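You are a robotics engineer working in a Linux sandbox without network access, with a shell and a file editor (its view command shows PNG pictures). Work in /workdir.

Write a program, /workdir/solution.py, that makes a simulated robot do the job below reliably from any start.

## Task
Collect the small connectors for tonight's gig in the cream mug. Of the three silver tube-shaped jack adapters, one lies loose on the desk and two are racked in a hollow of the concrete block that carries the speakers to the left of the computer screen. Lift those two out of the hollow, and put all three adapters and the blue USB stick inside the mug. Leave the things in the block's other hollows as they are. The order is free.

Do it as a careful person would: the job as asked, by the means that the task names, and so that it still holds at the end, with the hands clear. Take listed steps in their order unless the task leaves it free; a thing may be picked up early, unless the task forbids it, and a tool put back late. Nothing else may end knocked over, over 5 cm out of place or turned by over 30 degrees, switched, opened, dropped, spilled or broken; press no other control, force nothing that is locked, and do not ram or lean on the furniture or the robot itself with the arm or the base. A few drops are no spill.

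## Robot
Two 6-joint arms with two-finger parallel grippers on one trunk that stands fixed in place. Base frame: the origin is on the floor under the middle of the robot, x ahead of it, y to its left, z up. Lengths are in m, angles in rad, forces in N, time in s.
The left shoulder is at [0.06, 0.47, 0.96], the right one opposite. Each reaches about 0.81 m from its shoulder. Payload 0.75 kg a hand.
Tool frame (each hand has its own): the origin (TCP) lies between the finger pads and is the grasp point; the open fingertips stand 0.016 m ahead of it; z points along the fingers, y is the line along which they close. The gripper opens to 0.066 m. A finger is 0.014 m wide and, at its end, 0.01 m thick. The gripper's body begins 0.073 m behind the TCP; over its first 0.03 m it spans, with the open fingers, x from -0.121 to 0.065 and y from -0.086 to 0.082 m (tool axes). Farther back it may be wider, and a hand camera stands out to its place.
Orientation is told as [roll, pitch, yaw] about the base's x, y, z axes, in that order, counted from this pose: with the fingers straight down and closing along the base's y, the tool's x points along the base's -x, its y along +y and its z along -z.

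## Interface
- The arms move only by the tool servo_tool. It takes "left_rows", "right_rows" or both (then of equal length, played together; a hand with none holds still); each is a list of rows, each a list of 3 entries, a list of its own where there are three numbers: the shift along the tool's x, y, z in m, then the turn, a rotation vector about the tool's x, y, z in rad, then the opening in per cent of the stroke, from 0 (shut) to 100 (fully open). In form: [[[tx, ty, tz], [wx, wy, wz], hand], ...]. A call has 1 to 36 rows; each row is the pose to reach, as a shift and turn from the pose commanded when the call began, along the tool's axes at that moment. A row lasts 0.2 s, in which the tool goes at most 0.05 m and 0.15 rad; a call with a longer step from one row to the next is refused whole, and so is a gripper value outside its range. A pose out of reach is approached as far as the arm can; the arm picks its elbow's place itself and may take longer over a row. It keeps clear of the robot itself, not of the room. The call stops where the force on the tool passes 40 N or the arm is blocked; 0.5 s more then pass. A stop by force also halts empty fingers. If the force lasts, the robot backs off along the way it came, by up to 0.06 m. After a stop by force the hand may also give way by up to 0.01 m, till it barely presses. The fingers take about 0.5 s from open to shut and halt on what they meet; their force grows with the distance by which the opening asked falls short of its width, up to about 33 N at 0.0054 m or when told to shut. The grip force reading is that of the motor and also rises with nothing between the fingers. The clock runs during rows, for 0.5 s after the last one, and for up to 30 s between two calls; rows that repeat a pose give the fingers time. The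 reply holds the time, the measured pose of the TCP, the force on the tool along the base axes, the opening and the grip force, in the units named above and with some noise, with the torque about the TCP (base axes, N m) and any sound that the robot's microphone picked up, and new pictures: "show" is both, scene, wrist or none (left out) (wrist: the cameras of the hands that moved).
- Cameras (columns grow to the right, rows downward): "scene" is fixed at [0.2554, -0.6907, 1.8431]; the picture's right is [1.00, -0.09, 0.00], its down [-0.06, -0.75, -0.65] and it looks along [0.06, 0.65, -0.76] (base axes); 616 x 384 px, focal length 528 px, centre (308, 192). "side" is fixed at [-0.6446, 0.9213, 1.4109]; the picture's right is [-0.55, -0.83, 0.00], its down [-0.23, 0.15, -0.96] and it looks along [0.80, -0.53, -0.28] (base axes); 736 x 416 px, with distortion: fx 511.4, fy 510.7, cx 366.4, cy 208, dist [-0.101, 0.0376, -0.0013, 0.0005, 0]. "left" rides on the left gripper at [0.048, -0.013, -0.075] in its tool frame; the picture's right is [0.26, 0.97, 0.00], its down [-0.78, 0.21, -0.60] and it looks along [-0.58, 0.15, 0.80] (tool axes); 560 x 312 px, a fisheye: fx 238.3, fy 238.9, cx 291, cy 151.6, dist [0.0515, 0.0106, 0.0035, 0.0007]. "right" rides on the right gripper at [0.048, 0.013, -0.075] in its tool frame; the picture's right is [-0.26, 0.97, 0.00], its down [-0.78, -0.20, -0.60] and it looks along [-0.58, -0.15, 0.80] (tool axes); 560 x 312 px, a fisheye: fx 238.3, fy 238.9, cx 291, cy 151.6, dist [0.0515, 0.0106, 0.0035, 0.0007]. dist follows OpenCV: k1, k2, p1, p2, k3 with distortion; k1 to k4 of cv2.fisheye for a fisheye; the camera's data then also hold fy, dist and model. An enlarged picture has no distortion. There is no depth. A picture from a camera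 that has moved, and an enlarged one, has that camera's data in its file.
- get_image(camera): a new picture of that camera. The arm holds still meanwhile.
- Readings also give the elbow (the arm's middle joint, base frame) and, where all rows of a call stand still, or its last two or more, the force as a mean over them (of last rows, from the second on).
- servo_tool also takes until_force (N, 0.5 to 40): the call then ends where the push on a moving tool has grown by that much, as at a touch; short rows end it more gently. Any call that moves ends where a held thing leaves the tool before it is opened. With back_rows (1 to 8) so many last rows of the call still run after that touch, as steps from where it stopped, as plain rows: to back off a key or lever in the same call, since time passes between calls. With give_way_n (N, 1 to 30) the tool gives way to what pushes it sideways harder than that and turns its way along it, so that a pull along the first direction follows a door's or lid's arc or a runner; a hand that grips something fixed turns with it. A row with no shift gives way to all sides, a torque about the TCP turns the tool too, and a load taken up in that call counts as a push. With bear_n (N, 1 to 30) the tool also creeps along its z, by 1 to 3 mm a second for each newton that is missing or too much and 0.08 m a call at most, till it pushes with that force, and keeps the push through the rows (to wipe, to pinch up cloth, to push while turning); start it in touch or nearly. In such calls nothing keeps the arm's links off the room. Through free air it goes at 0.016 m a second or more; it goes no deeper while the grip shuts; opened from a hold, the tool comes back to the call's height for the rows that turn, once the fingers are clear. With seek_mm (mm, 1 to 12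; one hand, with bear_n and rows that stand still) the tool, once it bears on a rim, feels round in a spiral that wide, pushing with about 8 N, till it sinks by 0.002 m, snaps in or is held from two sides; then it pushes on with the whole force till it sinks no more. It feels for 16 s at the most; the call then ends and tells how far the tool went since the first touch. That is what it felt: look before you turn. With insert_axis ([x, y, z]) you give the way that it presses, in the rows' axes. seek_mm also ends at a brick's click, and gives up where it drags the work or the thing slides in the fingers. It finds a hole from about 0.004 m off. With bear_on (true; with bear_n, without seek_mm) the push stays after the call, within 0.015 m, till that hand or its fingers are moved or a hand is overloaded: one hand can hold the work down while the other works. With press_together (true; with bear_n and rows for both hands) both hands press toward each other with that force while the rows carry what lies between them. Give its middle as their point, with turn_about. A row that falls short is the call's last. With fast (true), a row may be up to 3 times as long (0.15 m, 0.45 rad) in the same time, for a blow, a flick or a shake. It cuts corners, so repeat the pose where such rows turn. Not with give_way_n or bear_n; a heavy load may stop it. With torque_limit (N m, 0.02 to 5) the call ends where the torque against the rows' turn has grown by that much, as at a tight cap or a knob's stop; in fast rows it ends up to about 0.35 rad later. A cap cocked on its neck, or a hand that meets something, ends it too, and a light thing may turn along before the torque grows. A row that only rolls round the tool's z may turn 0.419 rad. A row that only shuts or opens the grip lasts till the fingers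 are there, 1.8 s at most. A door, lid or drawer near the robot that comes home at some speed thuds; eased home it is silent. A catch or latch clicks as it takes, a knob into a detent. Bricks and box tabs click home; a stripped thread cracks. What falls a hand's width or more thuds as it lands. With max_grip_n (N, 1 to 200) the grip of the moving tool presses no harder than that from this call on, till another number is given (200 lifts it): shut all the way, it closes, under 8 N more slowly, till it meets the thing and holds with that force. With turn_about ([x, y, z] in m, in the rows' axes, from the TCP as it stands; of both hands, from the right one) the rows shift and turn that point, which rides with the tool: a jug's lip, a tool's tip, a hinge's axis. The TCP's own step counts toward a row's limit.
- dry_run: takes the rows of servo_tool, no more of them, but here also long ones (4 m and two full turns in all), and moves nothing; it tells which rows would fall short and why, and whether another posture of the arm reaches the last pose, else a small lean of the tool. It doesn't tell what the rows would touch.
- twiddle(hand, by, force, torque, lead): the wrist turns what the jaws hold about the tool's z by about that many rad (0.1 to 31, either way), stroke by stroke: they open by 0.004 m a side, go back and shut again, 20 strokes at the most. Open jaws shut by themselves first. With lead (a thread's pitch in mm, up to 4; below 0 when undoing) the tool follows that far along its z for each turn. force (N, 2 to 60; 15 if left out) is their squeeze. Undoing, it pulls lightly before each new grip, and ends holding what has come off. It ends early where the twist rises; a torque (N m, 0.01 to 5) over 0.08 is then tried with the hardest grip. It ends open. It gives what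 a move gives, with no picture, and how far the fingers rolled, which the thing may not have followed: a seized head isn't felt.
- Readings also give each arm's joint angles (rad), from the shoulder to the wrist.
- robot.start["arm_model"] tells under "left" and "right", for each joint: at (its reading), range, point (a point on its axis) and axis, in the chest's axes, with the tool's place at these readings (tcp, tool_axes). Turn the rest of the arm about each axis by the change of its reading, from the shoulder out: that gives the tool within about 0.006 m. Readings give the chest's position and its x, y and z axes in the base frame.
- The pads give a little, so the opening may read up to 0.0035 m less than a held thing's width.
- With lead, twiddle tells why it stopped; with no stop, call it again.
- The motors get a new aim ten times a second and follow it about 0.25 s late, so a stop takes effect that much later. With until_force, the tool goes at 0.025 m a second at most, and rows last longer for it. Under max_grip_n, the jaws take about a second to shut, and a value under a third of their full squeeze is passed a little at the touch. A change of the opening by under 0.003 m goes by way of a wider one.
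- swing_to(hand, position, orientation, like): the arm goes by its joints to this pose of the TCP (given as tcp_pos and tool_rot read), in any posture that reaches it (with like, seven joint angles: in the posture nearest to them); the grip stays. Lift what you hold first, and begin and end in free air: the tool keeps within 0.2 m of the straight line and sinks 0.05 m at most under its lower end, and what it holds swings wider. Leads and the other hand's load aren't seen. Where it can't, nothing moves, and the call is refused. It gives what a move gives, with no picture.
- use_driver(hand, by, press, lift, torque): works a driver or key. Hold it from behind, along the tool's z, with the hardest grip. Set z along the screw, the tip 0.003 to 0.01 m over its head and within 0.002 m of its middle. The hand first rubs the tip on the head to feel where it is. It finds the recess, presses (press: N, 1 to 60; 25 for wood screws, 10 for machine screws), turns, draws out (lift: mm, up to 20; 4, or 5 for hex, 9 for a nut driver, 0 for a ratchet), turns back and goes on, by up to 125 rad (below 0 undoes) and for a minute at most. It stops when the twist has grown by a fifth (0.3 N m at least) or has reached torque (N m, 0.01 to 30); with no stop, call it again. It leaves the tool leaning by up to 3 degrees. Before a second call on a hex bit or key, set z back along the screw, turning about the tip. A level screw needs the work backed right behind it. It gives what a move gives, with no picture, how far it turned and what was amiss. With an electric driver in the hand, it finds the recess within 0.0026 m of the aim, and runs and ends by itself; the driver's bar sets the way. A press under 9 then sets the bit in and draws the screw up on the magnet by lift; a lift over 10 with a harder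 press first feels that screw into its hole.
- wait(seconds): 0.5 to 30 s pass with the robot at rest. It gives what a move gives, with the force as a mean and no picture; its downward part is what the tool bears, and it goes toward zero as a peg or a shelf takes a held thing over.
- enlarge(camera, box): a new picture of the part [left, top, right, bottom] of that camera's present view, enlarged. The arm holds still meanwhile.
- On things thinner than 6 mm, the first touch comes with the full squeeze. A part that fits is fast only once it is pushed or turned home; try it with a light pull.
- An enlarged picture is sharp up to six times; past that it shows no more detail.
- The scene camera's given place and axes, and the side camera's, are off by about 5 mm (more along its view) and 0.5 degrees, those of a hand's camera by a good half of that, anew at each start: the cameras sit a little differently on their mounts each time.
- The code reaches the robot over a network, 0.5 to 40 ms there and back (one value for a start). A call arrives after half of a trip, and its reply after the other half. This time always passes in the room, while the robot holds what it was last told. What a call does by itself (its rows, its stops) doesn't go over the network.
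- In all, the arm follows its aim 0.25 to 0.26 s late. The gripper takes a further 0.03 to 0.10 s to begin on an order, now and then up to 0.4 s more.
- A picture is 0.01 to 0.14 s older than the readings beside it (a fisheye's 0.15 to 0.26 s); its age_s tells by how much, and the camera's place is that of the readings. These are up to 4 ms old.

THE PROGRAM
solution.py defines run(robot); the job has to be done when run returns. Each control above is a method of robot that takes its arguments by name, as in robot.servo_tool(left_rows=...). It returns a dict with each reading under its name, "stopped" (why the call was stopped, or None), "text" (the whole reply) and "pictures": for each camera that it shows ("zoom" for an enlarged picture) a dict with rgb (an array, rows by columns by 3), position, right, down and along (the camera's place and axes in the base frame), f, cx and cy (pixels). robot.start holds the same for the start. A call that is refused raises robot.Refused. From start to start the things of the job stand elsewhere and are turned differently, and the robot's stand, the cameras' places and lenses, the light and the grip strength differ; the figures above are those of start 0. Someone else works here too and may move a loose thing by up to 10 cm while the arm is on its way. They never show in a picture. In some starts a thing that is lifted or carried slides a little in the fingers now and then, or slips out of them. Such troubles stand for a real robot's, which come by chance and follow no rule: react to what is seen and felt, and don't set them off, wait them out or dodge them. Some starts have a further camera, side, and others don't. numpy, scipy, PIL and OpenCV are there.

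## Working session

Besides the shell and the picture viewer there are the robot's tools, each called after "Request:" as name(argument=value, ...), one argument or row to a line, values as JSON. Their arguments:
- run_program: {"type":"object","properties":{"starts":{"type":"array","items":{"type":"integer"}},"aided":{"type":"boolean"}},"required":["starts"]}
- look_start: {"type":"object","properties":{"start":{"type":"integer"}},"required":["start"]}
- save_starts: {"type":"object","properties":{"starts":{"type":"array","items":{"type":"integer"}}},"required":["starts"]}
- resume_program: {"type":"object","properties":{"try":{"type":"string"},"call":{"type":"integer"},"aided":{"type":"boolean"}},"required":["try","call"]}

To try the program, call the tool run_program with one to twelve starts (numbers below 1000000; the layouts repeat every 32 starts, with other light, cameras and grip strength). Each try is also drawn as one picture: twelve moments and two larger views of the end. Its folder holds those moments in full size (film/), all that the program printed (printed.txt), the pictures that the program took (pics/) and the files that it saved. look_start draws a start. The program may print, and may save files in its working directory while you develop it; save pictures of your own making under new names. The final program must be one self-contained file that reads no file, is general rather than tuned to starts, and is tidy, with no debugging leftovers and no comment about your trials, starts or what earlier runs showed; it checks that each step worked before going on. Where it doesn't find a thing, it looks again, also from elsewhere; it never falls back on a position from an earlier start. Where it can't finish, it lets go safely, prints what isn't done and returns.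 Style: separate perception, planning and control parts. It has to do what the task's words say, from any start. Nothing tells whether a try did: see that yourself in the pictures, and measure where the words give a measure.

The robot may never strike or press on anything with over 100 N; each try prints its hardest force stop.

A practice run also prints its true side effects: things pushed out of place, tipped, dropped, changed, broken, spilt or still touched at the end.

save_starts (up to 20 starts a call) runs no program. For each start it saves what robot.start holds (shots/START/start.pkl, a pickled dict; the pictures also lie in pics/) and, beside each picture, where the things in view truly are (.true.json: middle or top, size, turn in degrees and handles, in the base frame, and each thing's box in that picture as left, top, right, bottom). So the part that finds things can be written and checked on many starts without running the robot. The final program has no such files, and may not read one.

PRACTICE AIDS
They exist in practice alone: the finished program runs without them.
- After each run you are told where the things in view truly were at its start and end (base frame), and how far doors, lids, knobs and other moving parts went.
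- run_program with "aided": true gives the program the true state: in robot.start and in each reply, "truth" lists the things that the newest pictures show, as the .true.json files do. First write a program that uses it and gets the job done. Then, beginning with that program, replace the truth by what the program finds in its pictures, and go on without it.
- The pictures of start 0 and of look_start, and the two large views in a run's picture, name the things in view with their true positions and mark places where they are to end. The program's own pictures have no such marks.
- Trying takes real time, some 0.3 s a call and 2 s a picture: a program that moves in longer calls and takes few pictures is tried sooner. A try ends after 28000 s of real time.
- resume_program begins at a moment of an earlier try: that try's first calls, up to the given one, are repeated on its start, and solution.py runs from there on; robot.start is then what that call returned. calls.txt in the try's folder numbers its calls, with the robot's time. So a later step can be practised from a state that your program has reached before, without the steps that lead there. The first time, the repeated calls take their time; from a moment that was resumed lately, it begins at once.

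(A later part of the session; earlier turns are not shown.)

```bash
cd /workdir; cat src/25_block.py src/30_desk.py
```

```text
# --- the block ---------------------------------------------------------------

MOUTHS = [hollow_outline(*hollow) for hollow in HOLLOWS]


def fit_block(view, guess, leeway):
    """The block's pose as this picture shows it, and the merit of the fit."""
    sight = place(inverse(guess), view.camera[:3, 3])
    cell = max(0.0015, leeway / 15)
    shifts = lattice([0], span(-leeway, leeway, cell), span(-leeway, leeway, cell))
    gap = max(cell * view.focal[0] / np.linalg.norm(sight), 1.5)
    trials = []
    for nearer, roll in lattice((-0.5, 0, 0.5), (-2, 0, 2)) * leeway if leeway > 0.01 else [(0, 0)]:
        trial = guess @ pose(nearer * unit(sight), turn(roll * X))
        curves = [view.pixels(place(trial, mouth[::2] + shifts[:, None])) for mouth in MOUTHS]
        support = edge_support(view, curves, gap, rising_step)
        trials.append((support.max(), trial @ pose(shifts[support.argmax()])))
    guess = max(trials, key=lambda pair: pair[0])[1]

    def outline(view, change):
        return [view.pixels(place(guess @ nudge(change), mouth)) for mouth in MOUTHS]

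    change, merit = fit_outline([view], outline, [leeway] * 3 + [3 * leeway] * 3,
                                (0.03, 0.03, 0.02, 0.014, 0.01, 0.007, 0.005, 0.004), rising_step)
    return guess @ nudge(change), merit


def follow_block(view, guess):
    """Fit the block near a guess, with more leeway as long as the fit is doubtful."""
    fits = []
    for leeway in (0.008, 0.015, 0.022, 0.03):
        fits.append(fit_block(view, guess, leeway))
        if fits[-1][1] > 0.8:
            break
    return max(fits, key=lambda fit: fit[1])


def find_block(view):
    """Search a picture for an upright face with the block's three hollows."""
    cell = 0.004
    across, up = span(*BLOCK_SIDES, cell), span(BLOCK_FOOT, BLOCK_TOP, cell)
    face = lattice([0], across, up)
    template = (in_hollow(face) < 0).reshape(len(across), len(up)).astype(np.float32)
    sideways, heights = span(-0.7, 0.7, cell), span(0.85, 1.2, cell)
    brightness, guesses = np.log(view.smooth.sum(-1) + 40), []
    for heading, distance in itertools.product(span(-30, 60, 10) * DEG, 0.2 * 1.05 ** np.arange(28)):
        plane = level_pose(view.camera[:3, 3] * [1, 1, 0], heading) @ pose(distance * X)
        pixels = view.pixels(place(plane, lattice([0], sideways, heights))).reshape(len(sideways), -1, 2)
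        match = cv2.matchTemplate(view.colours(pixels, brightness), template, cv2.TM_CCOEFF_NORMED)
        seen = cv2.matchTemplate(view.shows(pixels).astype(np.float32), 0 * template + 1, cv2.TM_CCORR)
        match[seen < 0.8 * template.size] = 0
        i, j = np.unravel_index(match.argmax(), match.shape)
        guess = plane @ pose([0, sideways[i] - across[0], heights[j] - up[0]])
        if np.linalg.norm(guess[:3, 3] - SHOULDER["left"]) < 0.85:
            guesses.append((match.max(), guess))
    guesses.sort(key=lambda pair: -pair[0])
    return max((fit_block(view, guess, 0.02) for _, guess in guesses[:4]), key=lambda fit: fit[1], default=(None, 0))


FACE_RIM = ring(BARREL_RADIUS, -130 * DEG, 130 * DEG)
FACE_SOCKET = ring(SOCKET_RADIUS, count=12)


def face_curves(view, middles):
    """The rim and the socket of barrel faces with these middles in the block's frame."""
    return [view.pixels(place(view.block, middles[..., None, :] + shape)) for shape in (FACE_RIM, FACE_SOCKET)]


def face_support(view, rim, socket):
    gap = 0.0005 * view.focal[0] / np.linalg.norm(view.block[:3, 3] - view.camera[:3, 3])
    return 0.75 * edge_support(view, [rim], gap, rising_step) + 0.25 * edge_support(view, [socket], gap)


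def shows_face(view, face):
    """Whether a picture shows a barrel's face about where it was."""
    middles = face + lattice(span(-0.004, 0.004, 0.002), *[span(-0.003, 0.003, 0.0005)] * 2)
    return face_support(view, *face_curves(view, middles)).max() > 0.35


def find_barrel_faces(views):
    """The blunt ends of adapters in the hollow: (merit, middle in the block's frame), best first."""
    places = lattice(span(-0.02, 0.135, 0.002), span(-0.035, 0.035, 0.0005), AXIS_HEIGHT + span(-0.0005, 0.0005, 0.0005))
    supports, discs, seen = [], [], 0
    for view in views:
        rim, socket = face_curves(view, places)
        supports.append(face_support(view, rim, socket))
        seen += np.minimum(view.shows(rim).mean(1) / 0.6, 1)
        discs.append((socket.mean(1), np.linalg.norm(rim[:, 0] - socket.mean(1), axis=1)))
    supports, faces = np.array(supports), []
    for _ in range(3):
        merit = supports.sum(0) / np.maximum(seen, 2)
        best = merit.argmax()
        change, _ = fit_outline(views, lambda view, change: face_curves(view, places[best] + change)[:1],
                                [0.01, 0.002, 0.0004], (0.005, 0.003, 0.002), rising_step)
        faces.append((merit[best], places[best] + change))
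        for support, (middles, radii) in zip(supports, discs):
            support[np.linalg.norm(middles - middles[best], axis=1) < 0.8 * radii[best]] = 0
    return faces


# --- the things on the desk --------------------------------------------------

def top_view(view, middle, reach, cell):
    """The picture laid on a level plane: the places, their colours and which of them it shows."""
    steps = span(-reach, reach, cell)
    places = (middle + lattice(steps, steps, [0])).reshape(len(steps), -1, 3)
    pixels = view.pixels(places)
    return places, view.colours(pixels), view.shows(pixels)


def coolness(colours):
    """Blue against red. The wood of the desk is the warmest thing, in light and in shade."""
    return np.log((colours[..., 2] + 10) / (colours[..., 0] + 10))


def ramp(values, low, high):
    return np.clip((values - low) / (high - low), 0, 1).astype(np.float32)


def mean_under(kernel, values, seen, least=0.6):
    """The mean of the seen values under a kernel; it sinks where too few are seen."""
    kernel = (kernel / kernel.sum()).astype(np.float32)
    sums = cv2.filter2D(np.dstack([values * seen, seen]).astype(np.float32), -1, kernel, borderType=cv2.BORDER_CONSTANT)
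    return sums[..., 0] / np.maximum(sums[..., 1], least)


def narrow_parts(image, width):
    """What rises above its surroundings in an image and is less than so many cells wide."""
    size = int(width / 2) * 2 + 1
    return image - cv2.morphologyEx(image, cv2.MORPH_OPEN, np.ones((size, size), np.uint8))


def busyness(colours, seen, cell):
    """The relative change of colour per millimetre at the edges round each cell."""
    slopes = np.gradient(cv2.GaussianBlur(np.log(colours + 10), (0, 0), 0.0004 / cell), 1000 * cell, axis=(0, 1))
    steepness = np.sqrt(np.square(slopes).sum(0).mean(-1)) * cv2.erode(seen.astype(np.uint8), None)
    disc = cv2.getStructuringElement(cv2.MORPH_ELLIPSE, (int(0.009 / cell) | 1,) * 2)
    return cv2.morphologyEx(steepness, cv2.MORPH_CLOSE, disc)


def creaminess(colours, wood):
    return ramp(coolness(colours) - wood, 0.25, 0.6) * ramp(colours[..., 1], 90, 190) * (colours[..., 0] > colours[..., 2])


def connector_looks(shape, colours, seen, cell, known):
    """For each cell of a top view, how like a body, a plug and the bare desk it looks.

    Where the thing is known to be, a paler blue will do for the stick, since glare washes
    it out, and sharp edges will do for an adapter, since it mirrors the desk.
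    """
    cool = coolness(colours)
    wood = np.percentile(cool[seen], 10)
    smooth = cv2.GaussianBlur(np.where(seen, cool, 2), (0, 0), 0.001 / cell)
    ground = smooth - narrow_parts(smooth, 0.026 / cell)
    blue = ramp(cool - wood, 0.6, 1.0) if known and shape.blue else ramp(cool - wood, 1.2, 1.6)
    odd = ramp(cool - ground, 0.1, 0.35)
    bare = 1 - np.maximum(odd, ramp(ground - wood, 0.45, 0.7))
    if shape.blue:
        dark = ramp(narrow_parts(-np.log(colours[..., 1] + 10), 0.04 / cell), 0.3, 0.7)
        return blue, (odd + dark) / 2 * (1 - blue), bare
    other = np.maximum(blue, ramp(cool - wood, 0.4, 0.7) * ramp(colours[..., 1], 170, 210))
    other = cv2.dilate(other - narrow_parts(other, 0.004 / cell), np.ones((int(0.004 / cell) | 1,) * 2, np.uint8))
    metal = odd * (1 - other)
    if known:
        busy = ramp(busyness(colours, seen, cell), 0.035, 0.1)
        metal, bare = 0.4 * metal + 0.6 * busy, 0.4 * bare + 0.6 * (1 - busy)
    return metal, metal, bare


def find_connectors(view, shape, around, reach, cell, headings=None, count=1):
    """Connectors that lie within reach of a point of the desk: (merit, connector), best first."""
    known = headings is not None
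    headings = headings if known else span(0, 350, 10) * DEG
    margin, middle = 0.044, around + shape.height / 2 * Z
    places, colours, seen = top_view(view, middle, reach + margin, cell)
    if seen.mean() < 0.05:
        return []
    body_look, plug_look, bare = connector_looks(shape, colours, seen, cell, known)
    steps, sight = span(-margin, margin, cell), middle - view.camera[:3, 3]
    rays = lattice(steps, steps, [0]).reshape(len(steps), -1, 1, 3) + np.outer(span(-0.3, 0.3, 0.15) * shape.height, sight / sight[2])
    merits = []
    for heading in headings:
        local = rays @ turn(heading * Z) + shape.length / 2 * X
        body, plug = (box_distance(local, *box).min(-1) for box in shape.parts())
        thick, thin = mean_under(body < 0, body_look, seen), mean_under((plug < 0) & (body > 0), plug_look, seen)
        fill = 0.85 * thick + 0.15 * thin if shape.blue else np.sqrt(np.maximum(thick * thin, 0))
        outside, (along, across, _) = np.minimum(body, plug), np.moveaxis(local[:, :, 2], -1, 0)
        sides = (along < 0, along > shape.length, across > 0, across < 0)
        taken = [mean_under((outside > 0.002) & (outside < 0.008) & side, 1 - bare, seen, 0.3) for side in sides]
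        merits.append(fill - 0.5 * np.mean(taken[2:], 0) - 0.5 * np.max(taken, 0))
    merit, best_heading = np.max(merits, 0), np.argmax(merits, 0)
    merit[np.abs(places - around)[..., :2].max(-1) > reach] = -1
    found = []
    for _ in range(count):
        best = np.unravel_index(merit.argmax(), merit.shape)
        lying = level_pose(places[best], headings[best_heading[best]]) @ pose(-shape.length / 2 * X)
        found.append((merit[best], Connector(shape, lying)))
        merit[np.linalg.norm(places - places[best], axis=-1) < 0.04] = -1
    return found


def grain_heading(view, connector):
    """The connector's heading, from the way that its edges and glints run."""
    places, colours, seen = top_view(view, connector.middle(), 0.032, 0.0005)
    local = place(inverse(connector.pose), places)
    near = np.min([box_distance(local, *box) for box in connector.shape.parts()], 0) < 0.003
    near &= cv2.erode(seen.astype(np.uint8), np.ones((7, 7), np.uint8)) > 0
    slope_x, slope_y = np.gradient(cv2.GaussianBlur(np.log(colours + 10), (0, 0), 1), axis=(0, 1))
    rough = heading_of(connector.pose[:3, 0])
    slopes = ((slope_y - 1j * slope_x) * np.exp(-1j * rough))[near]
    return rough + np.angle((slopes ** 2)[np.abs(slopes.imag) < 0.6 * np.abs(slopes.real)].sum()) / 2


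def find_again(view, shape, around, reach, heading):
    """A connector whose place and heading are roughly known, found closely: (merit, connector)."""
    for _, rough in find_connectors(view, shape, around, reach, 0.0007, heading + span(-20, 20, 8) * DEG):
        foot = rough.middle() - shape.height / 2 * Z
        return find_connectors(view, shape, foot, 0.006, 0.0007, [grain_heading(view, rough)])[0]
    return 0, None


def with_plug(view, stick):
    """The stick, turned end for end if the outline of its plug shows better that way."""
    _, (low, high) = stick.shape.parts()
    corners = [(low[0] + 0.003, low[1], high[2]), (high[0], low[1], high[2]), high, (low[0] + 0.003, high[1], high[2])]
    sides = [np.linspace(*ends, 8)[1:-1] for ends in zip(corners, corners[1:])]
    shifts = lattice(span(-0.005, 0.005, 0.0005), span(-0.003, 0.003, 0.0005), [0])
    gap = max(1.0, 0.0006 * view.focal[0] / np.linalg.norm(stick.middle() - view.camera[:3, 3]))

    def support(option):
        curves = [view.pixels(place(option.pose, side + shifts[:, None])) for side in sides]
        return np.prod([edge_support(view, [curve], gap) for curve in curves], 0).max()

    return max(stick, Connector(stick.shape, stick.pose @ level_pose(low[0] * X, np.pi)), key=support)


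def mug_edges(camera):
    """The edge of a mug's bore and its silhouette, as a camera sees them; all in the mug's frame."""
    facing, half = heading_of(camera), np.arccos(min(MUG_RADIUS / np.hypot(*camera[:2]), 1))

    def arc(radius, height, first, last):
        angle = facing + np.linspace(first, last, int(abs(last - first) / 0.13) + 2)
        return np.column_stack([radius * np.cos(angle), radius * np.sin(angle), height + 0 * angle])

    lip = MUG_HEIGHT - 0.002
    top, foot = arc(MUG_RADIUS, lip, half, 2 * np.pi - half), arc(MUG_RADIUS, 0.003, -half, half)
    wall = [foot, np.linspace(top[-1], foot[0], 10), np.linspace(foot[-1], top[0], 10)]
    return [arc(MUG_BORE, lip, 2 * np.pi, 0), top] + (wall if half > 0.7 else [])


def fit_mug(view, guess):
    """The mug's pose from its edges, and the merit of the fit, which sinks if the rim is hidden."""
    camera, rim = place(inverse(guess), view.camera[:3, 3]), pose(MUG_HEIGHT * Z)
    edges = mug_edges(camera)

    def outline(view, change):
        return [view.pixels(place(guess @ rim @ nudge(np.r_[change, 0]) @ inverse(rim), edge)) for edge in edges]

    reaches = np.array([0.006, 0.005, 0.0035, 0.0025, 0.0015, 0.001]) / np.linalg.norm(camera - MUG_HEIGHT * Z)
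    change, merit = fit_outline([view], outline, [0.008, 0.008, 0.012, 0.04, 0.04], reaches, rising_step)
    return shifted(guess, change[:3]), merit * min(view.shows(outline(view, change)[0]).mean() / 0.5, 1)


def find_mug(view, around, reach, slack=0.016):
    """The upright mug within reach of a point of the desk, whose level may be off by slack, and the fit's merit."""
    cell, fits = 0.0015, []
    steps = span(-0.048, 0.048, cell)
    radius = np.hypot(*np.meshgrid(steps, steps))
    above = max(view.camera[2, 3] - around[2] - MUG_HEIGHT, 0.05)
    for rise in np.linspace(-slack, slack, int(20 * slack / above) + 2):
        places, colours, seen = top_view(view, around + (MUG_HEIGHT + rise) * Z, reach + 0.048, cell)
        if seen.mean() < 0.05:
            continue
        cream = creaminess(colours, np.percentile(coolness(colours[seen]), 10))
        rim, outside, inside = (mean_under((radius > low) & (radius < high), cream, seen) for low, high in
                                ((MUG_BORE, MUG_RADIUS), (MUG_RADIUS + 0.002, 0.047), (0.026, MUG_BORE - 0.002)))
        score = (rim - 0.5 * (outside + inside)) * (np.abs(places - around)[..., :2].max(-1) <= reach)
        best = np.unravel_index(score.argmax(), score.shape)
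        fits.append(fit_mug(view, pose(places[best] - MUG_HEIGHT * Z)))
    return max(fits, key=lambda fit: fit[1], default=(None, 0))


def with_handle(view, mug):
    """The mug's pose, turned to where the picture shows its handle or cannot show it."""
    body = np.vstack([circle(MUG_RADIUS + 0.002, height) for height in (0, MUG_HEIGHT)])
    covered = np.zeros(view.rgb.shape[:2], np.uint8)
    cv2.fillConvexPoly(covered, cv2.convexHull(view.pixels(place(mug, body)).astype(np.int32)), 255)
    turned = [level_pose(mug[:3, 3], heading) for heading in np.arange(0, 360, 3) * DEG]
    pixels = view.pixels(np.array([place(option, HANDLE_LOOP) for option in turned]))
    seen, colours = view.shows(pixels) & (view.colours(pixels, covered) == 0), view.colours(pixels)
    cream = creaminess(colours, np.percentile(coolness(colours), 10))
    score = np.where(seen, cream, 0.3).mean(1)
    return turned[np.argmax(sum(np.roll(score, shift) for shift in range(-2, 3)))]
```

```bash
cd /workdir; cat src/40_planning.py
```

```text
# =============================================================================
# Planning
# =============================================================================

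class Setback(Exception):
    """A step did not work, but may when it is tried again."""


class Room:
    """The workplace as last seen: the block with the furniture round it, the desk and the mug."""

    def __init__(self, block):
        self.block, self.mug = block, None

    @property
    def frame(self):
        return level_pose(self.block[:3, 3], heading_of(self.block[:3, 0]) - BLOCK_SKEW)

    @property
    def desk(self):
        """The desk's level, as the block and the mug tell it."""
        return np.mean([self.block[2, 3] + DESK_LEVEL] + ([] if self.mug is None else [self.mug[2, 3]]))

    def spot(self, ahead, left):
        return np.r_[place(self.frame, (ahead, left, 0))[:2], self.desk]

    def from_furniture(self, points, pieces=FURNITURE):
        local = place(inverse(self.frame), points)
        return np.min([box_distance(local @ turn(skew * Z), *corners) for skew, *corners in pieces], axis=0)

    def from_mug(self, points):
        if self.mug is None:
            return np.ones(points.shape[:-1])
        local = place(inverse(self.mug), points)
        body = corner_distance(np.linalg.norm(local[..., :2], axis=-1) - MUG_RADIUS, local[..., 2] - MUG_HEIGHT)
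        return np.minimum(body, box_distance(local, *HANDLE_BOX))

    def near_clearance(self, points):
        """The gap to the mug, or to the furniture, whose place is known less well."""
        return min(self.from_mug(points).min(), self.from_furniture(points).min() - 0.012)

    def travel_clearance(self, points):
        """The gap to the furniture and to a mug that may stand anywhere on the desk."""
        return min(points[:, 2].min() - self.desk - MUG_HEIGHT, self.from_furniture(points).min())

    def in_sight(self, camera, points):
        lines = np.linspace(points, camera, 30)
        return min(self.from_mug(lines).min(), self.from_furniture(lines).min()) > 0

    def on_desk(self, points):
        local = place(inverse(self.frame), points)
        return (local[:, 0] > DESK_CORNER[0]).all() and (local[:, 1] < DESK_CORNER[1]).all()


# --- reach and routes --------------------------------------------------------

EASY_LOW = np.array([-2.8, -1.6, 0.72, -2.9, 0.2, -2.9])      # joint angles that leave room for corrections
EASY_HIGH = np.array([2.8, 1.15, 2.9, 2.9, 2.05, 2.9])
LINK = 0.04 * np.vstack([np.eye(3), -np.eye(3)])
DETOURS = ((0, 0), (0.1, 0), (0.2, 0), (0.2, 0.2), (0.35, 0.1), (0.35, 0.35), (0.5, 0.3))   # shoulder up, elbow in


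def within_reach(tool):
    joints = joint_angles(tool)
    return joints is not None and (joints > EASY_LOW).all() and (joints < EASY_HIGH).all()


def strain(*tools):
    """A cost for a stretched arm, whose friction reads as a force on the hand."""
    return (max(1.0 - min(joint_angles(tool)[2] for tool in tools), 0) / 0.2) ** 2


def arm_cloud(joints, hand):
    """Points of the forearm and of a hand, given in its tool frame."""
    elbow, wrist, tool = arm_points(joints)
    return np.vstack([place(tool, hand), (np.linspace(wrist, elbow, 6)[:, None] + LINK).reshape(-1, 3)])


def cloud_at(tool, hand):
    return arm_cloud(joint_angles(tool), hand)


def backed(tool, distance):
    return tool @ pose(-distance * Z)


def lowest(tool, points):
    return place(tool, points)[:, 2].min()


def backed_up_to(tool, hand, level):
    """The pose drawn back along the fingers until all of the hand is above a level."""
    return backed(tool, max(level - lowest(tool, hand), 0) / -tool[2, 2])


def joint_line(start, end):
    """Joint angles from start to end, close enough for one row each."""
    count = int(np.abs(end - start) @ [0.5, 0.4, 0.35, 0.2, 0.2, 0.15] / 0.05) + 3
    return np.linspace(start, end, count + 1)


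def plan_route(room, start, goal, hand):
    """Joint angles from start to goal, with as small a detour as keeps the arm clear."""
    line = joint_line(start, goal)
    arch = np.sin(np.linspace(0, np.pi, len(line)))
    routes = []
    for up, inward in DETOURS:
        route = line + np.outer(arch, [0, -up, inward, 0, 0, 0])
        gaps = np.array([room.travel_clearance(arm_cloud(joints, hand)) for joints in route])
        spare = (gaps - np.linspace(*np.minimum(gaps[[0, -1]], 0.035), len(line))).min()
        if spare > -0.004:
            return route
        routes.append((spare, route))
    spare, route = max(routes, key=lambda pair: pair[0])
    if spare < -0.02:
        raise Setback("there is no free route")
    return route


def plan_view(room, spot, side=0.0):
    """A hand pose from which the camera looks steeply down on a spot; side turns it round the spot."""
    hand, towards = hand_points(STROKE), heading_of(spot - SHOULDER["left"]) + side
    options = lattice(span(-75, 75, 15) * DEG, span(30, 100, 10) * DEG, (0.24, 0.3))
    for swing, dip, distance in sorted(options, key=lambda o: 0.5 * abs(o[0]) + abs(o[1] - 90 * DEG) + o[2]):
        axes = pointing(towards + swing, dip)
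        tool = pose(spot - distance * axes @ FREE_SIGHT, axes) @ pose(-CAMERA)
        if (within_reach(tool) and room.travel_clearance(cloud_at(tool, hand)) > 0.03
                and room.from_furniture(np.linspace(place(tool, CAMERA), spot, 20)[:-3]).min() > 0):
            return tool
    return None


# --- on the desk -------------------------------------------------------------

TRAVEL_HEIGHT = MUG_HEIGHT + 0.03


@dataclasses.dataclass
class Grasp:
    """The hand's pose in the frame of a connector or of the block, its opening and the room it has."""
    tool: np.ndarray
    opening: float
    gap: float


def stand_off(tool, hand):
    """Where the approach to a grasp on the desk begins."""
    return backed_up_to(tool, hand, lowest(tool, hand) + TRAVEL_HEIGHT)


def approach_gap(room, tool, hand, least=-np.inf):
    """The narrowest gap on the approach to a grasp; the check ends at the first one under least."""
    gap = np.inf
    for step in straight_line(tool, stand_off(tool, hand), 0.025, first=True):
        gap = min(gap, room.near_clearance(cloud_at(step, hand)) if within_reach(step) else -1)
        if gap <= least:
            break
    return gap


@functools.cache
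def grasp_options(shape):
    """Ways to take a lying connector: cost, hand's axes, place along it and opening, best first.

    A skewed grasp turns the connector as the fingers close; in a leaning one a finger stands
    higher; one by the ends is only good for moving it to a place with more room.
    """
    across = lattice(span(-45, 45, 15) * DEG, shape.grips, (0.018, 0.01))
    skew, grip, play = across.T
    holds = np.column_stack([1.5 * np.abs(skew) + 3 * skew ** 2 + 30 * np.abs(grip - grip[0]) + 40 * (play[0] - play),
                             skew, grip, np.round(shape.width / np.cos(skew) + 0.012 * np.abs(np.tan(skew)) + play, 3)])
    holds = np.vstack([holds, (3.5, np.pi / 2, shape.length / 2, STROKE)])
    hold, back, dip, lean = lattice(range(len(holds)), (0, np.pi), span(60, 130, 5) * DEG, span(-20, 20, 4) * DEG).T
    costs, skew, grip, opening = holds[hold.astype(int)].T
    axes = turn(np.outer(skew, Z)) @ turn(np.outer(lean, X)) @ turn(np.outer(back, Z)) @ turn(np.outer(np.pi / 2 + dip, Y))
    width = np.where(opening < STROKE, shape.width, shape.length)
    costs = (costs + 0.7 * np.arccos(-(axes @ unit(TIP - CAMERA))[:, 2]) ** 2 + 0.3 * np.arccos(-axes[:, 2, 2])
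             + ((width + 0.01) * lean / 0.004) ** 2)
    return [(costs[i], axes[i], grip[i], opening[i]) for i in np.argsort(costs)]


def plan_desk_grasp(room, connector):
    """A grasp that is approached along the fingers, as square and as well seen as the room allows."""
    desk, best, best_cost = connector.ground(), None, np.inf
    for cost, axes, grip, opening in grasp_options(connector.shape):
        if cost >= best_cost:
            break
        hand = hand_points(opening)
        tool = connector.pose @ pose(grip * X, axes) @ pose(-TIP)
        tool = backed(tool, (desk - lowest(tool, fingers(opening))) / -tool[2, 2])
        ends = tool, stand_off(tool, hand)
        if lowest(tool, HAND_BODY) < desk + 0.008 or not all(map(within_reach, ends)):
            continue
        cost += strain(*ends)
        if cost < best_cost:
            least = max(0.016 - 0.007 * np.sqrt(best_cost - cost), 0)
            gap = approach_gap(room, tool, hand, least)
            if gap > least:
                best = Grasp(inverse(connector.pose) @ tool, opening, gap)
                best_cost = cost + (max(0.016 - gap, 0) / 0.007) ** 2
    if best is None:
        raise Setback(f"the hand has no room at the {connector.shape.name}")
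    return best


def is_square(shape, opening):
    """Whether fingers that are this far apart hold such a connector across its body."""
    return opening < shape.width + 0.005


def as_held(connector, hand, opening):
    """A lying connector in the tool frame, once the fingers have centred and perhaps squared it."""
    if not is_square(connector.shape, opening):
        held = connector.seen_from(hand)
        return Connector(held.shape, shifted(held.pose, -held.middle()[1] * Y))
    along = unit(np.cross(hand[:3, 1], Z))
    along *= np.sign(along @ connector.pose[:3, 0])
    grip = place(hand, TIP)
    start = grip - along * ((grip - connector.at(0)) @ connector.pose[:3, 0])
    lying = level_pose(np.r_[start[:2], connector.pose[2, 3]], heading_of(along))
    return Connector(connector.shape, lying).seen_from(hand)


def plan_put_down(room, tool, hand):
    """Where to bring a held connector down on a free part of the desk, at about its present slant."""
    spots = [room.spot(-0.19, left) for left in (-0.03, -0.13, -0.25)]
    spot = max(spots, key=lambda spot: min(room.from_mug(spot), 0.09))
    dip = np.clip(np.arccos(-tool[2, 0]), 65 * DEG, 110 * DEG)
    sides = [heading_of(spot - SHOULDER["left"]) + swing * DEG for swing in (0, 45, -45, 90, -90)]
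    options = [backed_up_to(hand_at(spot, dip, side), hand, room.desk) for side in sides]
    return max(options, key=lambda option: min(approach_gap(room, option, hand), 0.02))


# --- in the mug --------------------------------------------------------------

RELEASE_PLAY = 0.005
MUG_ROOM = MUG_BORE - 0.0065    # the radius within which hand and connector may go down
MUG_KEEP_FREE = 0.035           # the height that the connectors in the mug may take up


def mug_entries(hand, held, dips, guarded):
    """For each dip, the hand's pose that takes the held connector deepest into a mug, and that depth.

    The pose counts from the mug's foot. Out to the guarded radius, the hand stays over the rim.
    """
    centres = lattice(*[span(-0.03, 0.03, 0.002)] * 2)
    for dip in dips:
        axes = pointing(0, dip)
        points, load = hand @ axes.T, held.points() @ axes.T
        radii = np.linalg.norm(points[:, :2] - centres[:, None], axis=-1)
        rims = np.where((radii > MUG_ROOM) & (radii < guarded), points[:, 2], 1).min(1) - 0.008
        rims = np.minimum(rims, load[:, 2].min() + MUG_HEIGHT - MUG_KEEP_FREE)
        best = np.argmax(rims - 0.05 * np.linalg.norm(centres - load[:, :2].mean(0), axis=1))
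        depth = rims[best] - load[:, 2].mean()
        if depth > 0.004:
            yield pose(-np.r_[centres[best], rims[best] - MUG_HEIGHT], axes), depth


def plan_release(room, hand, held, start):
    """The hand's pose for letting go, as a shift from the mug's foot.

    A far mug is reached only with a flat hand, whose body then sinks beside it.
    """
    towards = heading_of(room.mug[:3, 3] - SHOULDER["left"])
    for dips, guarded in ((span(40, 130, 10), np.inf), (span(20, 160, 5), MUG_RADIUS + 0.02)):
        options = []
        for (entry, depth), swing in itertools.product(mug_entries(hand, held, dips * DEG, guarded), span(-180, 170, 10) * DEG):
            entry = level_pose((0, 0, 0), towards + swing) @ entry
            way = release_way(room.mug, entry, hand)
            if all(map(within_reach, way)):
                body = place(way[-1], HAND_BODY)
                gap = min(room.from_furniture(cloud_at(step, hand)).min() for step in way)
                if gap > 0.012 and room.from_mug(body).min() > 0.007 and body[:, 2].min() > room.desk + 0.025:
                    options.append((-40 * depth + 0.2 * np.abs(joint_angles(way[0]) - start).sum()
                                    + 100 * max(0.03 - gap, 0) + strain(*way), entry))
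        if options:
            return min(options, key=lambda option: option[0])[1]
    raise Setback("the hand cannot get into the mug")


def release_way(mug, entry, hand):
    """The poses on the way into the mug: in view of it, just over its rim, and inside."""
    inside, rim = shifted(entry, mug[:3, 3]), mug[2, 3] + MUG_HEIGHT
    over = shifted(inside, (rim + 0.012 - lowest(inside, hand)) * Z)
    return backed_up_to(over, hand, rim + 0.05), over, inside


# --- in the hollow (poses in the block's frame) ------------------------------

def block_clearance(points):
    """The room that points in the block's frame have at the adapters' hollow.

    A gap in front of the block counts threefold, since nothing has to slide along there.
    """
    inside, before = -box_distance(points, *HOLLOW_ROOM), -3 * points[..., 0]
    both = np.hypot(np.maximum(inside, 0), np.maximum(before, 0))
    return np.where(both > 0, both, np.maximum(inside, before))


def hand_at(spot, dip, yaw=0.0, point=HEEL):
    """The pose that brings a point of the hand, its heel unless told otherwise, to a spot."""
    return pose(spot, pointing(yaw, dip)) @ pose(-point)


AMPLE_GAP = 0.003


def raised(tool, hand):
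    """The pose, lifted off the hollow's floor as far as its roof allows."""
    points = place(tool, hand)
    top = points[points[:, 0] > 0, 2].max(initial=0)
    return shifted(tool, np.clip(HOLLOW_ROOM[1][2] - AMPLE_GAP - top, 0, 0.008) * Z)


def best_slant(room, spots, costs, point, opening, dips, best_dip, least_gap, play=lambda yaw: 1):
    """Choose a spot for a point of the hand, and a dip and yaw that leave the fingers room.

    play(yaw) is their gap to what lies between them. Gives the cost and the grasp, or None.
    """
    hand, best = np.vstack([fingers(opening), HAND_BODY[::3]]) - point, (np.inf, None)
    for dip, yaw in lattice(dips, span(-20, 20, 2) * DEG):
        tool = room.block @ hand_at(spots[0], dip, yaw, point)
        if within_reach(tool):
            points = hand @ pointing(yaw, dip).T
            near = points[points[:, 0] + spots[:, 0].max() > -AMPLE_GAP]
            gaps = np.minimum(block_clearance(spots[:, None] + near).min(1, initial=1), play(yaw))
            totals = costs + 600 * np.maximum(AMPLE_GAP - gaps, 0) + 1.5 * abs(yaw) + abs(dip - best_dip) + strain(tool) / 2
            choice = np.where(gaps > least_gap, totals, np.inf).argmin()
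            if gaps[choice] > least_gap and totals[choice] < best[0]:
                best = totals[choice], Grasp(hand_at(spots[choice], dip, yaw, point), opening, gaps[choice])
    return best


def plan_barrel_grasp(room, face, least_bite=0.006, least_gap=0.002):
    """The pose from which the fingers sink round the barrel with this face, or None if they cannot get there."""
    bite, aside = lattice(span(0.012, least_bite, -0.003), span(-0.004, 0.004, 0.001)).T
    spots = np.column_stack([face[0] + bite, face[1] + aside, np.full_like(bite, HOLLOW_FLOOR + AMPLE_GAP)])
    costs = 6000 * (bite.max() - bite) ** 2 + 40 * np.abs(aside)
    options = []
    for opening in (0.024, 0.02, 0.017):
        def play(yaw):
            return (opening - ADAPTER.width) / 2 - np.maximum(np.abs(aside), np.abs(aside - bite * np.tan(yaw)))

        options.append(best_slant(room, spots, costs, HEEL, opening, span(0, 24, 3) * DEG, 18 * DEG, least_gap, play))
    return min(options, key=lambda pair: pair[0])[1]


WAY_OUT = np.array([(0.005, -0.016), (-0.125, -0.069)])     # the heel's way past the recorder, over the bare desk
HOOK_OVERHANG = 0.0105      # how far a barrel may stand over the edge, to be taken from below or past a wall
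HOOK_BITE = 0.009
HOOK_OVER, HOOK_DOWN = 0.0125, 0.001    # the height of the hook's tip above the other adapter's axis


def is_hook(held):
    return held.pose[0, 0] > 0.1


def plan_hook_grasp(room, face):
    """The grasp from below that makes the adapter at the edge point downwards from the fingers."""
    opening = 0.022
    for dip in span(-19, -11, 2) * DEG:
        tool = hand_at((min(face[0] + HOOK_BITE, -0.001), face[1], HOLLOW_FLOOR), dip)
        if within_reach(room.block @ tool):
            cloud = cloud_at(room.block @ tool, hand_points(opening))
            gap = min(room.from_mug(cloud).min(), room.from_furniture(cloud, FURNITURE[1:]).min())
            if gap > 0.004:
                return Grasp(tool, opening, gap)
    raise Setback("the hand has no room below the hollow")


def plan_hook_stroke(room, held, opening, face, inwards):
    """The poses over a barrel, down behind its shoulder, and drawn to the front; None if it is too deep.

    A barrel that is near the front already lies too close to a wall for the fingers: it is drawn over the edge.
    """
    tip, behind = held.at(ADAPTER.length - 0.002), np.arange(0.004 + 0.1 * face[0], -0.006, -0.001)
    aside = np.clip(face[1], -0.03, 0.03) - np.sign(face[1]) * inwards
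    spots = [face[0] + ADAPTER.body_length, aside, AXIS_HEIGHT] + np.outer(behind, X)
    costs, dips = 3 * ((behind[0] - behind) / 0.008) ** 2, span(-10, 6, 1) * DEG
    (_, over), (_, down) = (best_slant(room, spots + height * Z, costs, tip, opening, dips, 0, gap)
                            for height, gap in ((HOOK_OVER, 0.003), (HOOK_DOWN, 0.001)))
    if over is None or down is None:
        return None
    goal = -HOOK_OVERHANG if face[0] < 0.03 else 0.008
    return over.tool, down.tool, shifted(down.tool, (goal - face[0], 0, -0.001))
```

```bash
cd /workdir; cat src/50_control.py
```

```text
# =============================================================================
# Control
# =============================================================================

ROW_TIME = 0.2
EMPTY = 0.003       # shut fingers that read less than this hold nothing


class Arm:
    """One arm, steered by its joints so that their sag and friction can be made up for.

    A driven joint stops short of its command by its sag and by its friction band.
    Both come from a model of the load, with a part that is learnt while moving.
    """

    SETTLED = np.array([0.0012, 0.0015, 0.002, 0.004, 0.003, 0.006])
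    MOST_LEARNT = np.array([0.02, 0.008])

    def __init__(self, robot, side):
        self.robot, self.side = robot, side
        self.learnt = np.zeros((6, 2))
        self.doubt = np.tile(np.diag([0.005, 0.002]) ** 2, (6, 1, 1))
        self.held = None
        self.read(robot.start)
        self.grip = 100.0 * min(self.opening / STROKE, 1.0)
        self.synchronise()

    def read(self, reply):
        angles = reply[self.side + "_tool_rot"]
        self.tool = pose(reply[self.side + "_tcp_pos"], Rotation.from_euler("xyz", angles).as_matrix() @ FINGERS_DOWN)
        self.joint_readings = reply[self.side + "_joint angles"]
        self.joints = joint_angles(self.tool, self.side)
        if self.joints is None:
            self.joints = np.delete(self.joint_readings, 2)
        self.opening = reply[self.side + "_opening"]

    def hand(self):
        """Points of the hand and of what it holds, in the tool frame."""
        return np.vstack([hand_points(self.opening)] + ([self.held.points()] if self.held else []))

    def synchronise(self):
        """Command the pose that the hand has, so that the command is known exactly."""
        self.driven = np.zeros(6)
        self.command = self.command_for(self.joints, 0)
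        angles = Rotation.from_matrix(self.command[:3, :3] @ FINGERS_DOWN).as_euler("xyz")
        with contextlib.suppress(self.robot.Refused):
            self.read(self.robot.swing_to(hand=self.side, position=self.command[:3, 3].tolist(),
                                          orientation=angles.tolist(), like=list(self.joint_readings)))

    def command_for(self, joints, driven):
        """The pose to command so that joints driven one way (or 0: at rest) come to these angles."""
        _, wrist, tool = arm_points(joints, self.side)
        lever = np.hypot(*((wrist + tool[:3, 3]) / 2 - SHOULDER[self.side])[:2])
        sag = self.learnt[:, 0] + [0, 0.008 - 0.068 * lever, -0.006, 0, 0, 0]
        band = self.learnt[:, 1] + [0.002, 0.003 + 0.033 * lever, 0.006, 0.003, 0.003, 0.002]
        return tool_pose(joints + sag + driven * band, self.side)

    def learn(self, short, distance):
        """Update each driven joint's sag and band from how far it fell short (a Kalman step)."""
        self.doubt[:, 0, 0] += (0.0005 + 0.015 * min(distance, 0.5)) ** 2
        for joint in np.flatnonzero(self.driven):
            effect = np.array([1, self.driven[joint]])
            gain = self.doubt[joint] @ effect / (effect @ self.doubt[joint] @ effect + 0.002 ** 2)
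            self.learnt[joint] = np.clip(self.learnt[joint] + gain * short[joint], -self.MOST_LEARNT, self.MOST_LEARNT)
            self.doubt[joint] += np.diag([0, 0.0003 ** 2]) - np.outer(gain, effect @ self.doubt[joint])

    def send(self, commands):
        """Play tool poses as rows."""
        for first in range(0, len(commands), 36):
            part = commands[first:first + 36]
            steps = [inverse(self.command) @ command for command in part]
            rows = [[step[:3, 3].tolist(), turn_vector(step[:3, :3]).tolist(), self.grip] for step in steps]
            reply = self.robot.servo_tool(**{self.side + "_rows": rows})
            self.command = part[-1]
            self.read(reply)
            halted = reply["stopped"] or "out of reach" in reply["text"]
            if halted:
                self.synchronise()
            if self.held and self.opening < EMPTY:
                lost, self.held = self.held, None
                raise Setback(f"the {lost.shape.name} has slipped out of the fingers")
            if halted:
                raise Setback(reply["stopped"] or "a pose is out of reach")

    def follow(self, path, free=True):
        """Drive through joint angles.

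        A free move, one without a touch, is learnt from and ends with the joints eased
        into the middle of their friction bands, where they do not creep.
        """
        start = reached = self.joints
        commands = [self.command]
        for joints in path:
            change = joints - reached
            self.driven = np.where(np.abs(change) > self.SETTLED, np.sign(change), self.driven)
            if len(commands) == 1:
                commands.append(self.command_for(start, self.driven))
            reached = np.where(change * self.driven > 0, joints, reached)
            commands.append(self.command_for(reached, self.driven))
        commands += [commands[-1]] * 2
        if free:
            commands.append(self.command_for(reached, 0))
        self.send(in_rows(commands))
        if free:
            self.learn(reached - self.joints, np.abs(reached - start).max())
            self.driven = np.zeros(6)

    def settle(self, target, within):
        """Correct what is left of a move, unless something is in the way."""
        goal, learnt, misses = self.solve(target), self.learnt.copy(), []
        for _ in range(4):
            miss = inverse(self.tool) @ target
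            misses.append(max(np.linalg.norm(place(miss, TIP) - TIP), np.linalg.norm(turn_vector(miss[:3, :3])) / 20))
            if misses[-1] < within:
                return
            if len(misses) > 2 and misses[-1] > 0.7 * misses[-3]:
                self.learnt = learnt
                return
            self.follow([goal])

    def solve(self, target):
        joints = joint_angles(target, self.side)
        if joints is None or (joints < JOINT_LOW).any() or (joints > JOINT_HIGH).any():
            raise Setback("a pose is out of reach")
        return joints

    def travel(self, target, room=None):
        """Go to a pose by the joints, round the room's obstacles if they are known."""
        goal = self.solve(target)
        self.follow((plan_route(room, self.joints, goal, self.hand()) if room else joint_line(self.joints, goal))[1:])
        self.settle(target, 0.005)

    def move(self, target, speed=0.05, within=0.0008):
        """Go to a pose in a straight line."""
        self.follow(self.line_to(target, speed))
        self.settle(target, within)

    def press(self, target, speed=0.015):
        """Go towards a pose in a straight line, as far as the soft joints push."""
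        self.follow(self.line_to(target, speed), free=False)

    def line_to(self, target, speed):
        path = np.array([self.solve(step) for step in straight_line(self.tool, target, speed * ROW_TIME)])
        if np.abs(np.diff(path, axis=0, prepend=[self.joints])).max() > 0.8:
            raise Setback("the wrist would have to flip")
        return path

    def touch_down(self, farthest):
        """Go on along the fingers in small steps until the hand is held up; gives the level of the touch."""
        start, hand = self.tool, self.hand()
        level = lowest(start, hand)
        for depth in np.arange(0.003, farthest, 0.003):
            goal, before = backed(start, depth / start[2, 2]), level
            self.press(goal)
            level = lowest(self.tool, hand)
            if level - lowest(goal, hand) > 0.0035 and before - level < 0.0012:
                return level
        raise Setback("the fingers did not meet the desk")

    def set_opening(self, opening):
        self.grip = float(np.clip(100 * opening / STROKE, 0, 100))
        self.send([self.command] * 3)

    def feels_something(self):
        """Shut the fingers and tell whether something is between them."""
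        self.set_opening(0)
        return self.opening > EMPTY

    def release(self, opening):
        self.held = None
        self.set_opening(opening)


def in_rows(poses):
    """The poses after the first, with more between them where a step is too long for one row."""
    return [step for start, end in zip(poses, poses[1:]) for step in straight_line(start, end, 0.045, 0.14)]


class Eyes:
    """The camera on the working hand."""

    def __init__(self, robot, arm):
        self.robot, self.arm = robot, arm
        self.mount = np.eye(4)
        self.wide = None

    def view_of(self, picture):
        return View(picture, self.arm.tool, self.arm.opening, self.mount, self.arm.held)

    def look(self):
        self.wide = self.view_of(self.robot.get_image(camera="left")["pictures"]["left"])
        return self.wide

    def look_closely(self, points):
        """An enlarged picture round these points."""
        size = self.wide.size
        pixels = self.wide.pixels(place(self.wide.hand @ inverse(self.arm.tool), points))
        half = np.clip(np.ptp(pixels, axis=0).max() / 2, size[0] / 12, size.min() / 2)
        middle = np.clip((pixels.min(0) + pixels.max(0)) / 2, half, size - half)
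        box = [int(edge) for edge in np.r_[middle - half, middle + half]]
        return self.view_of(self.robot.enlarge(camera="left", box=box)["pictures"]["zoom"])
```

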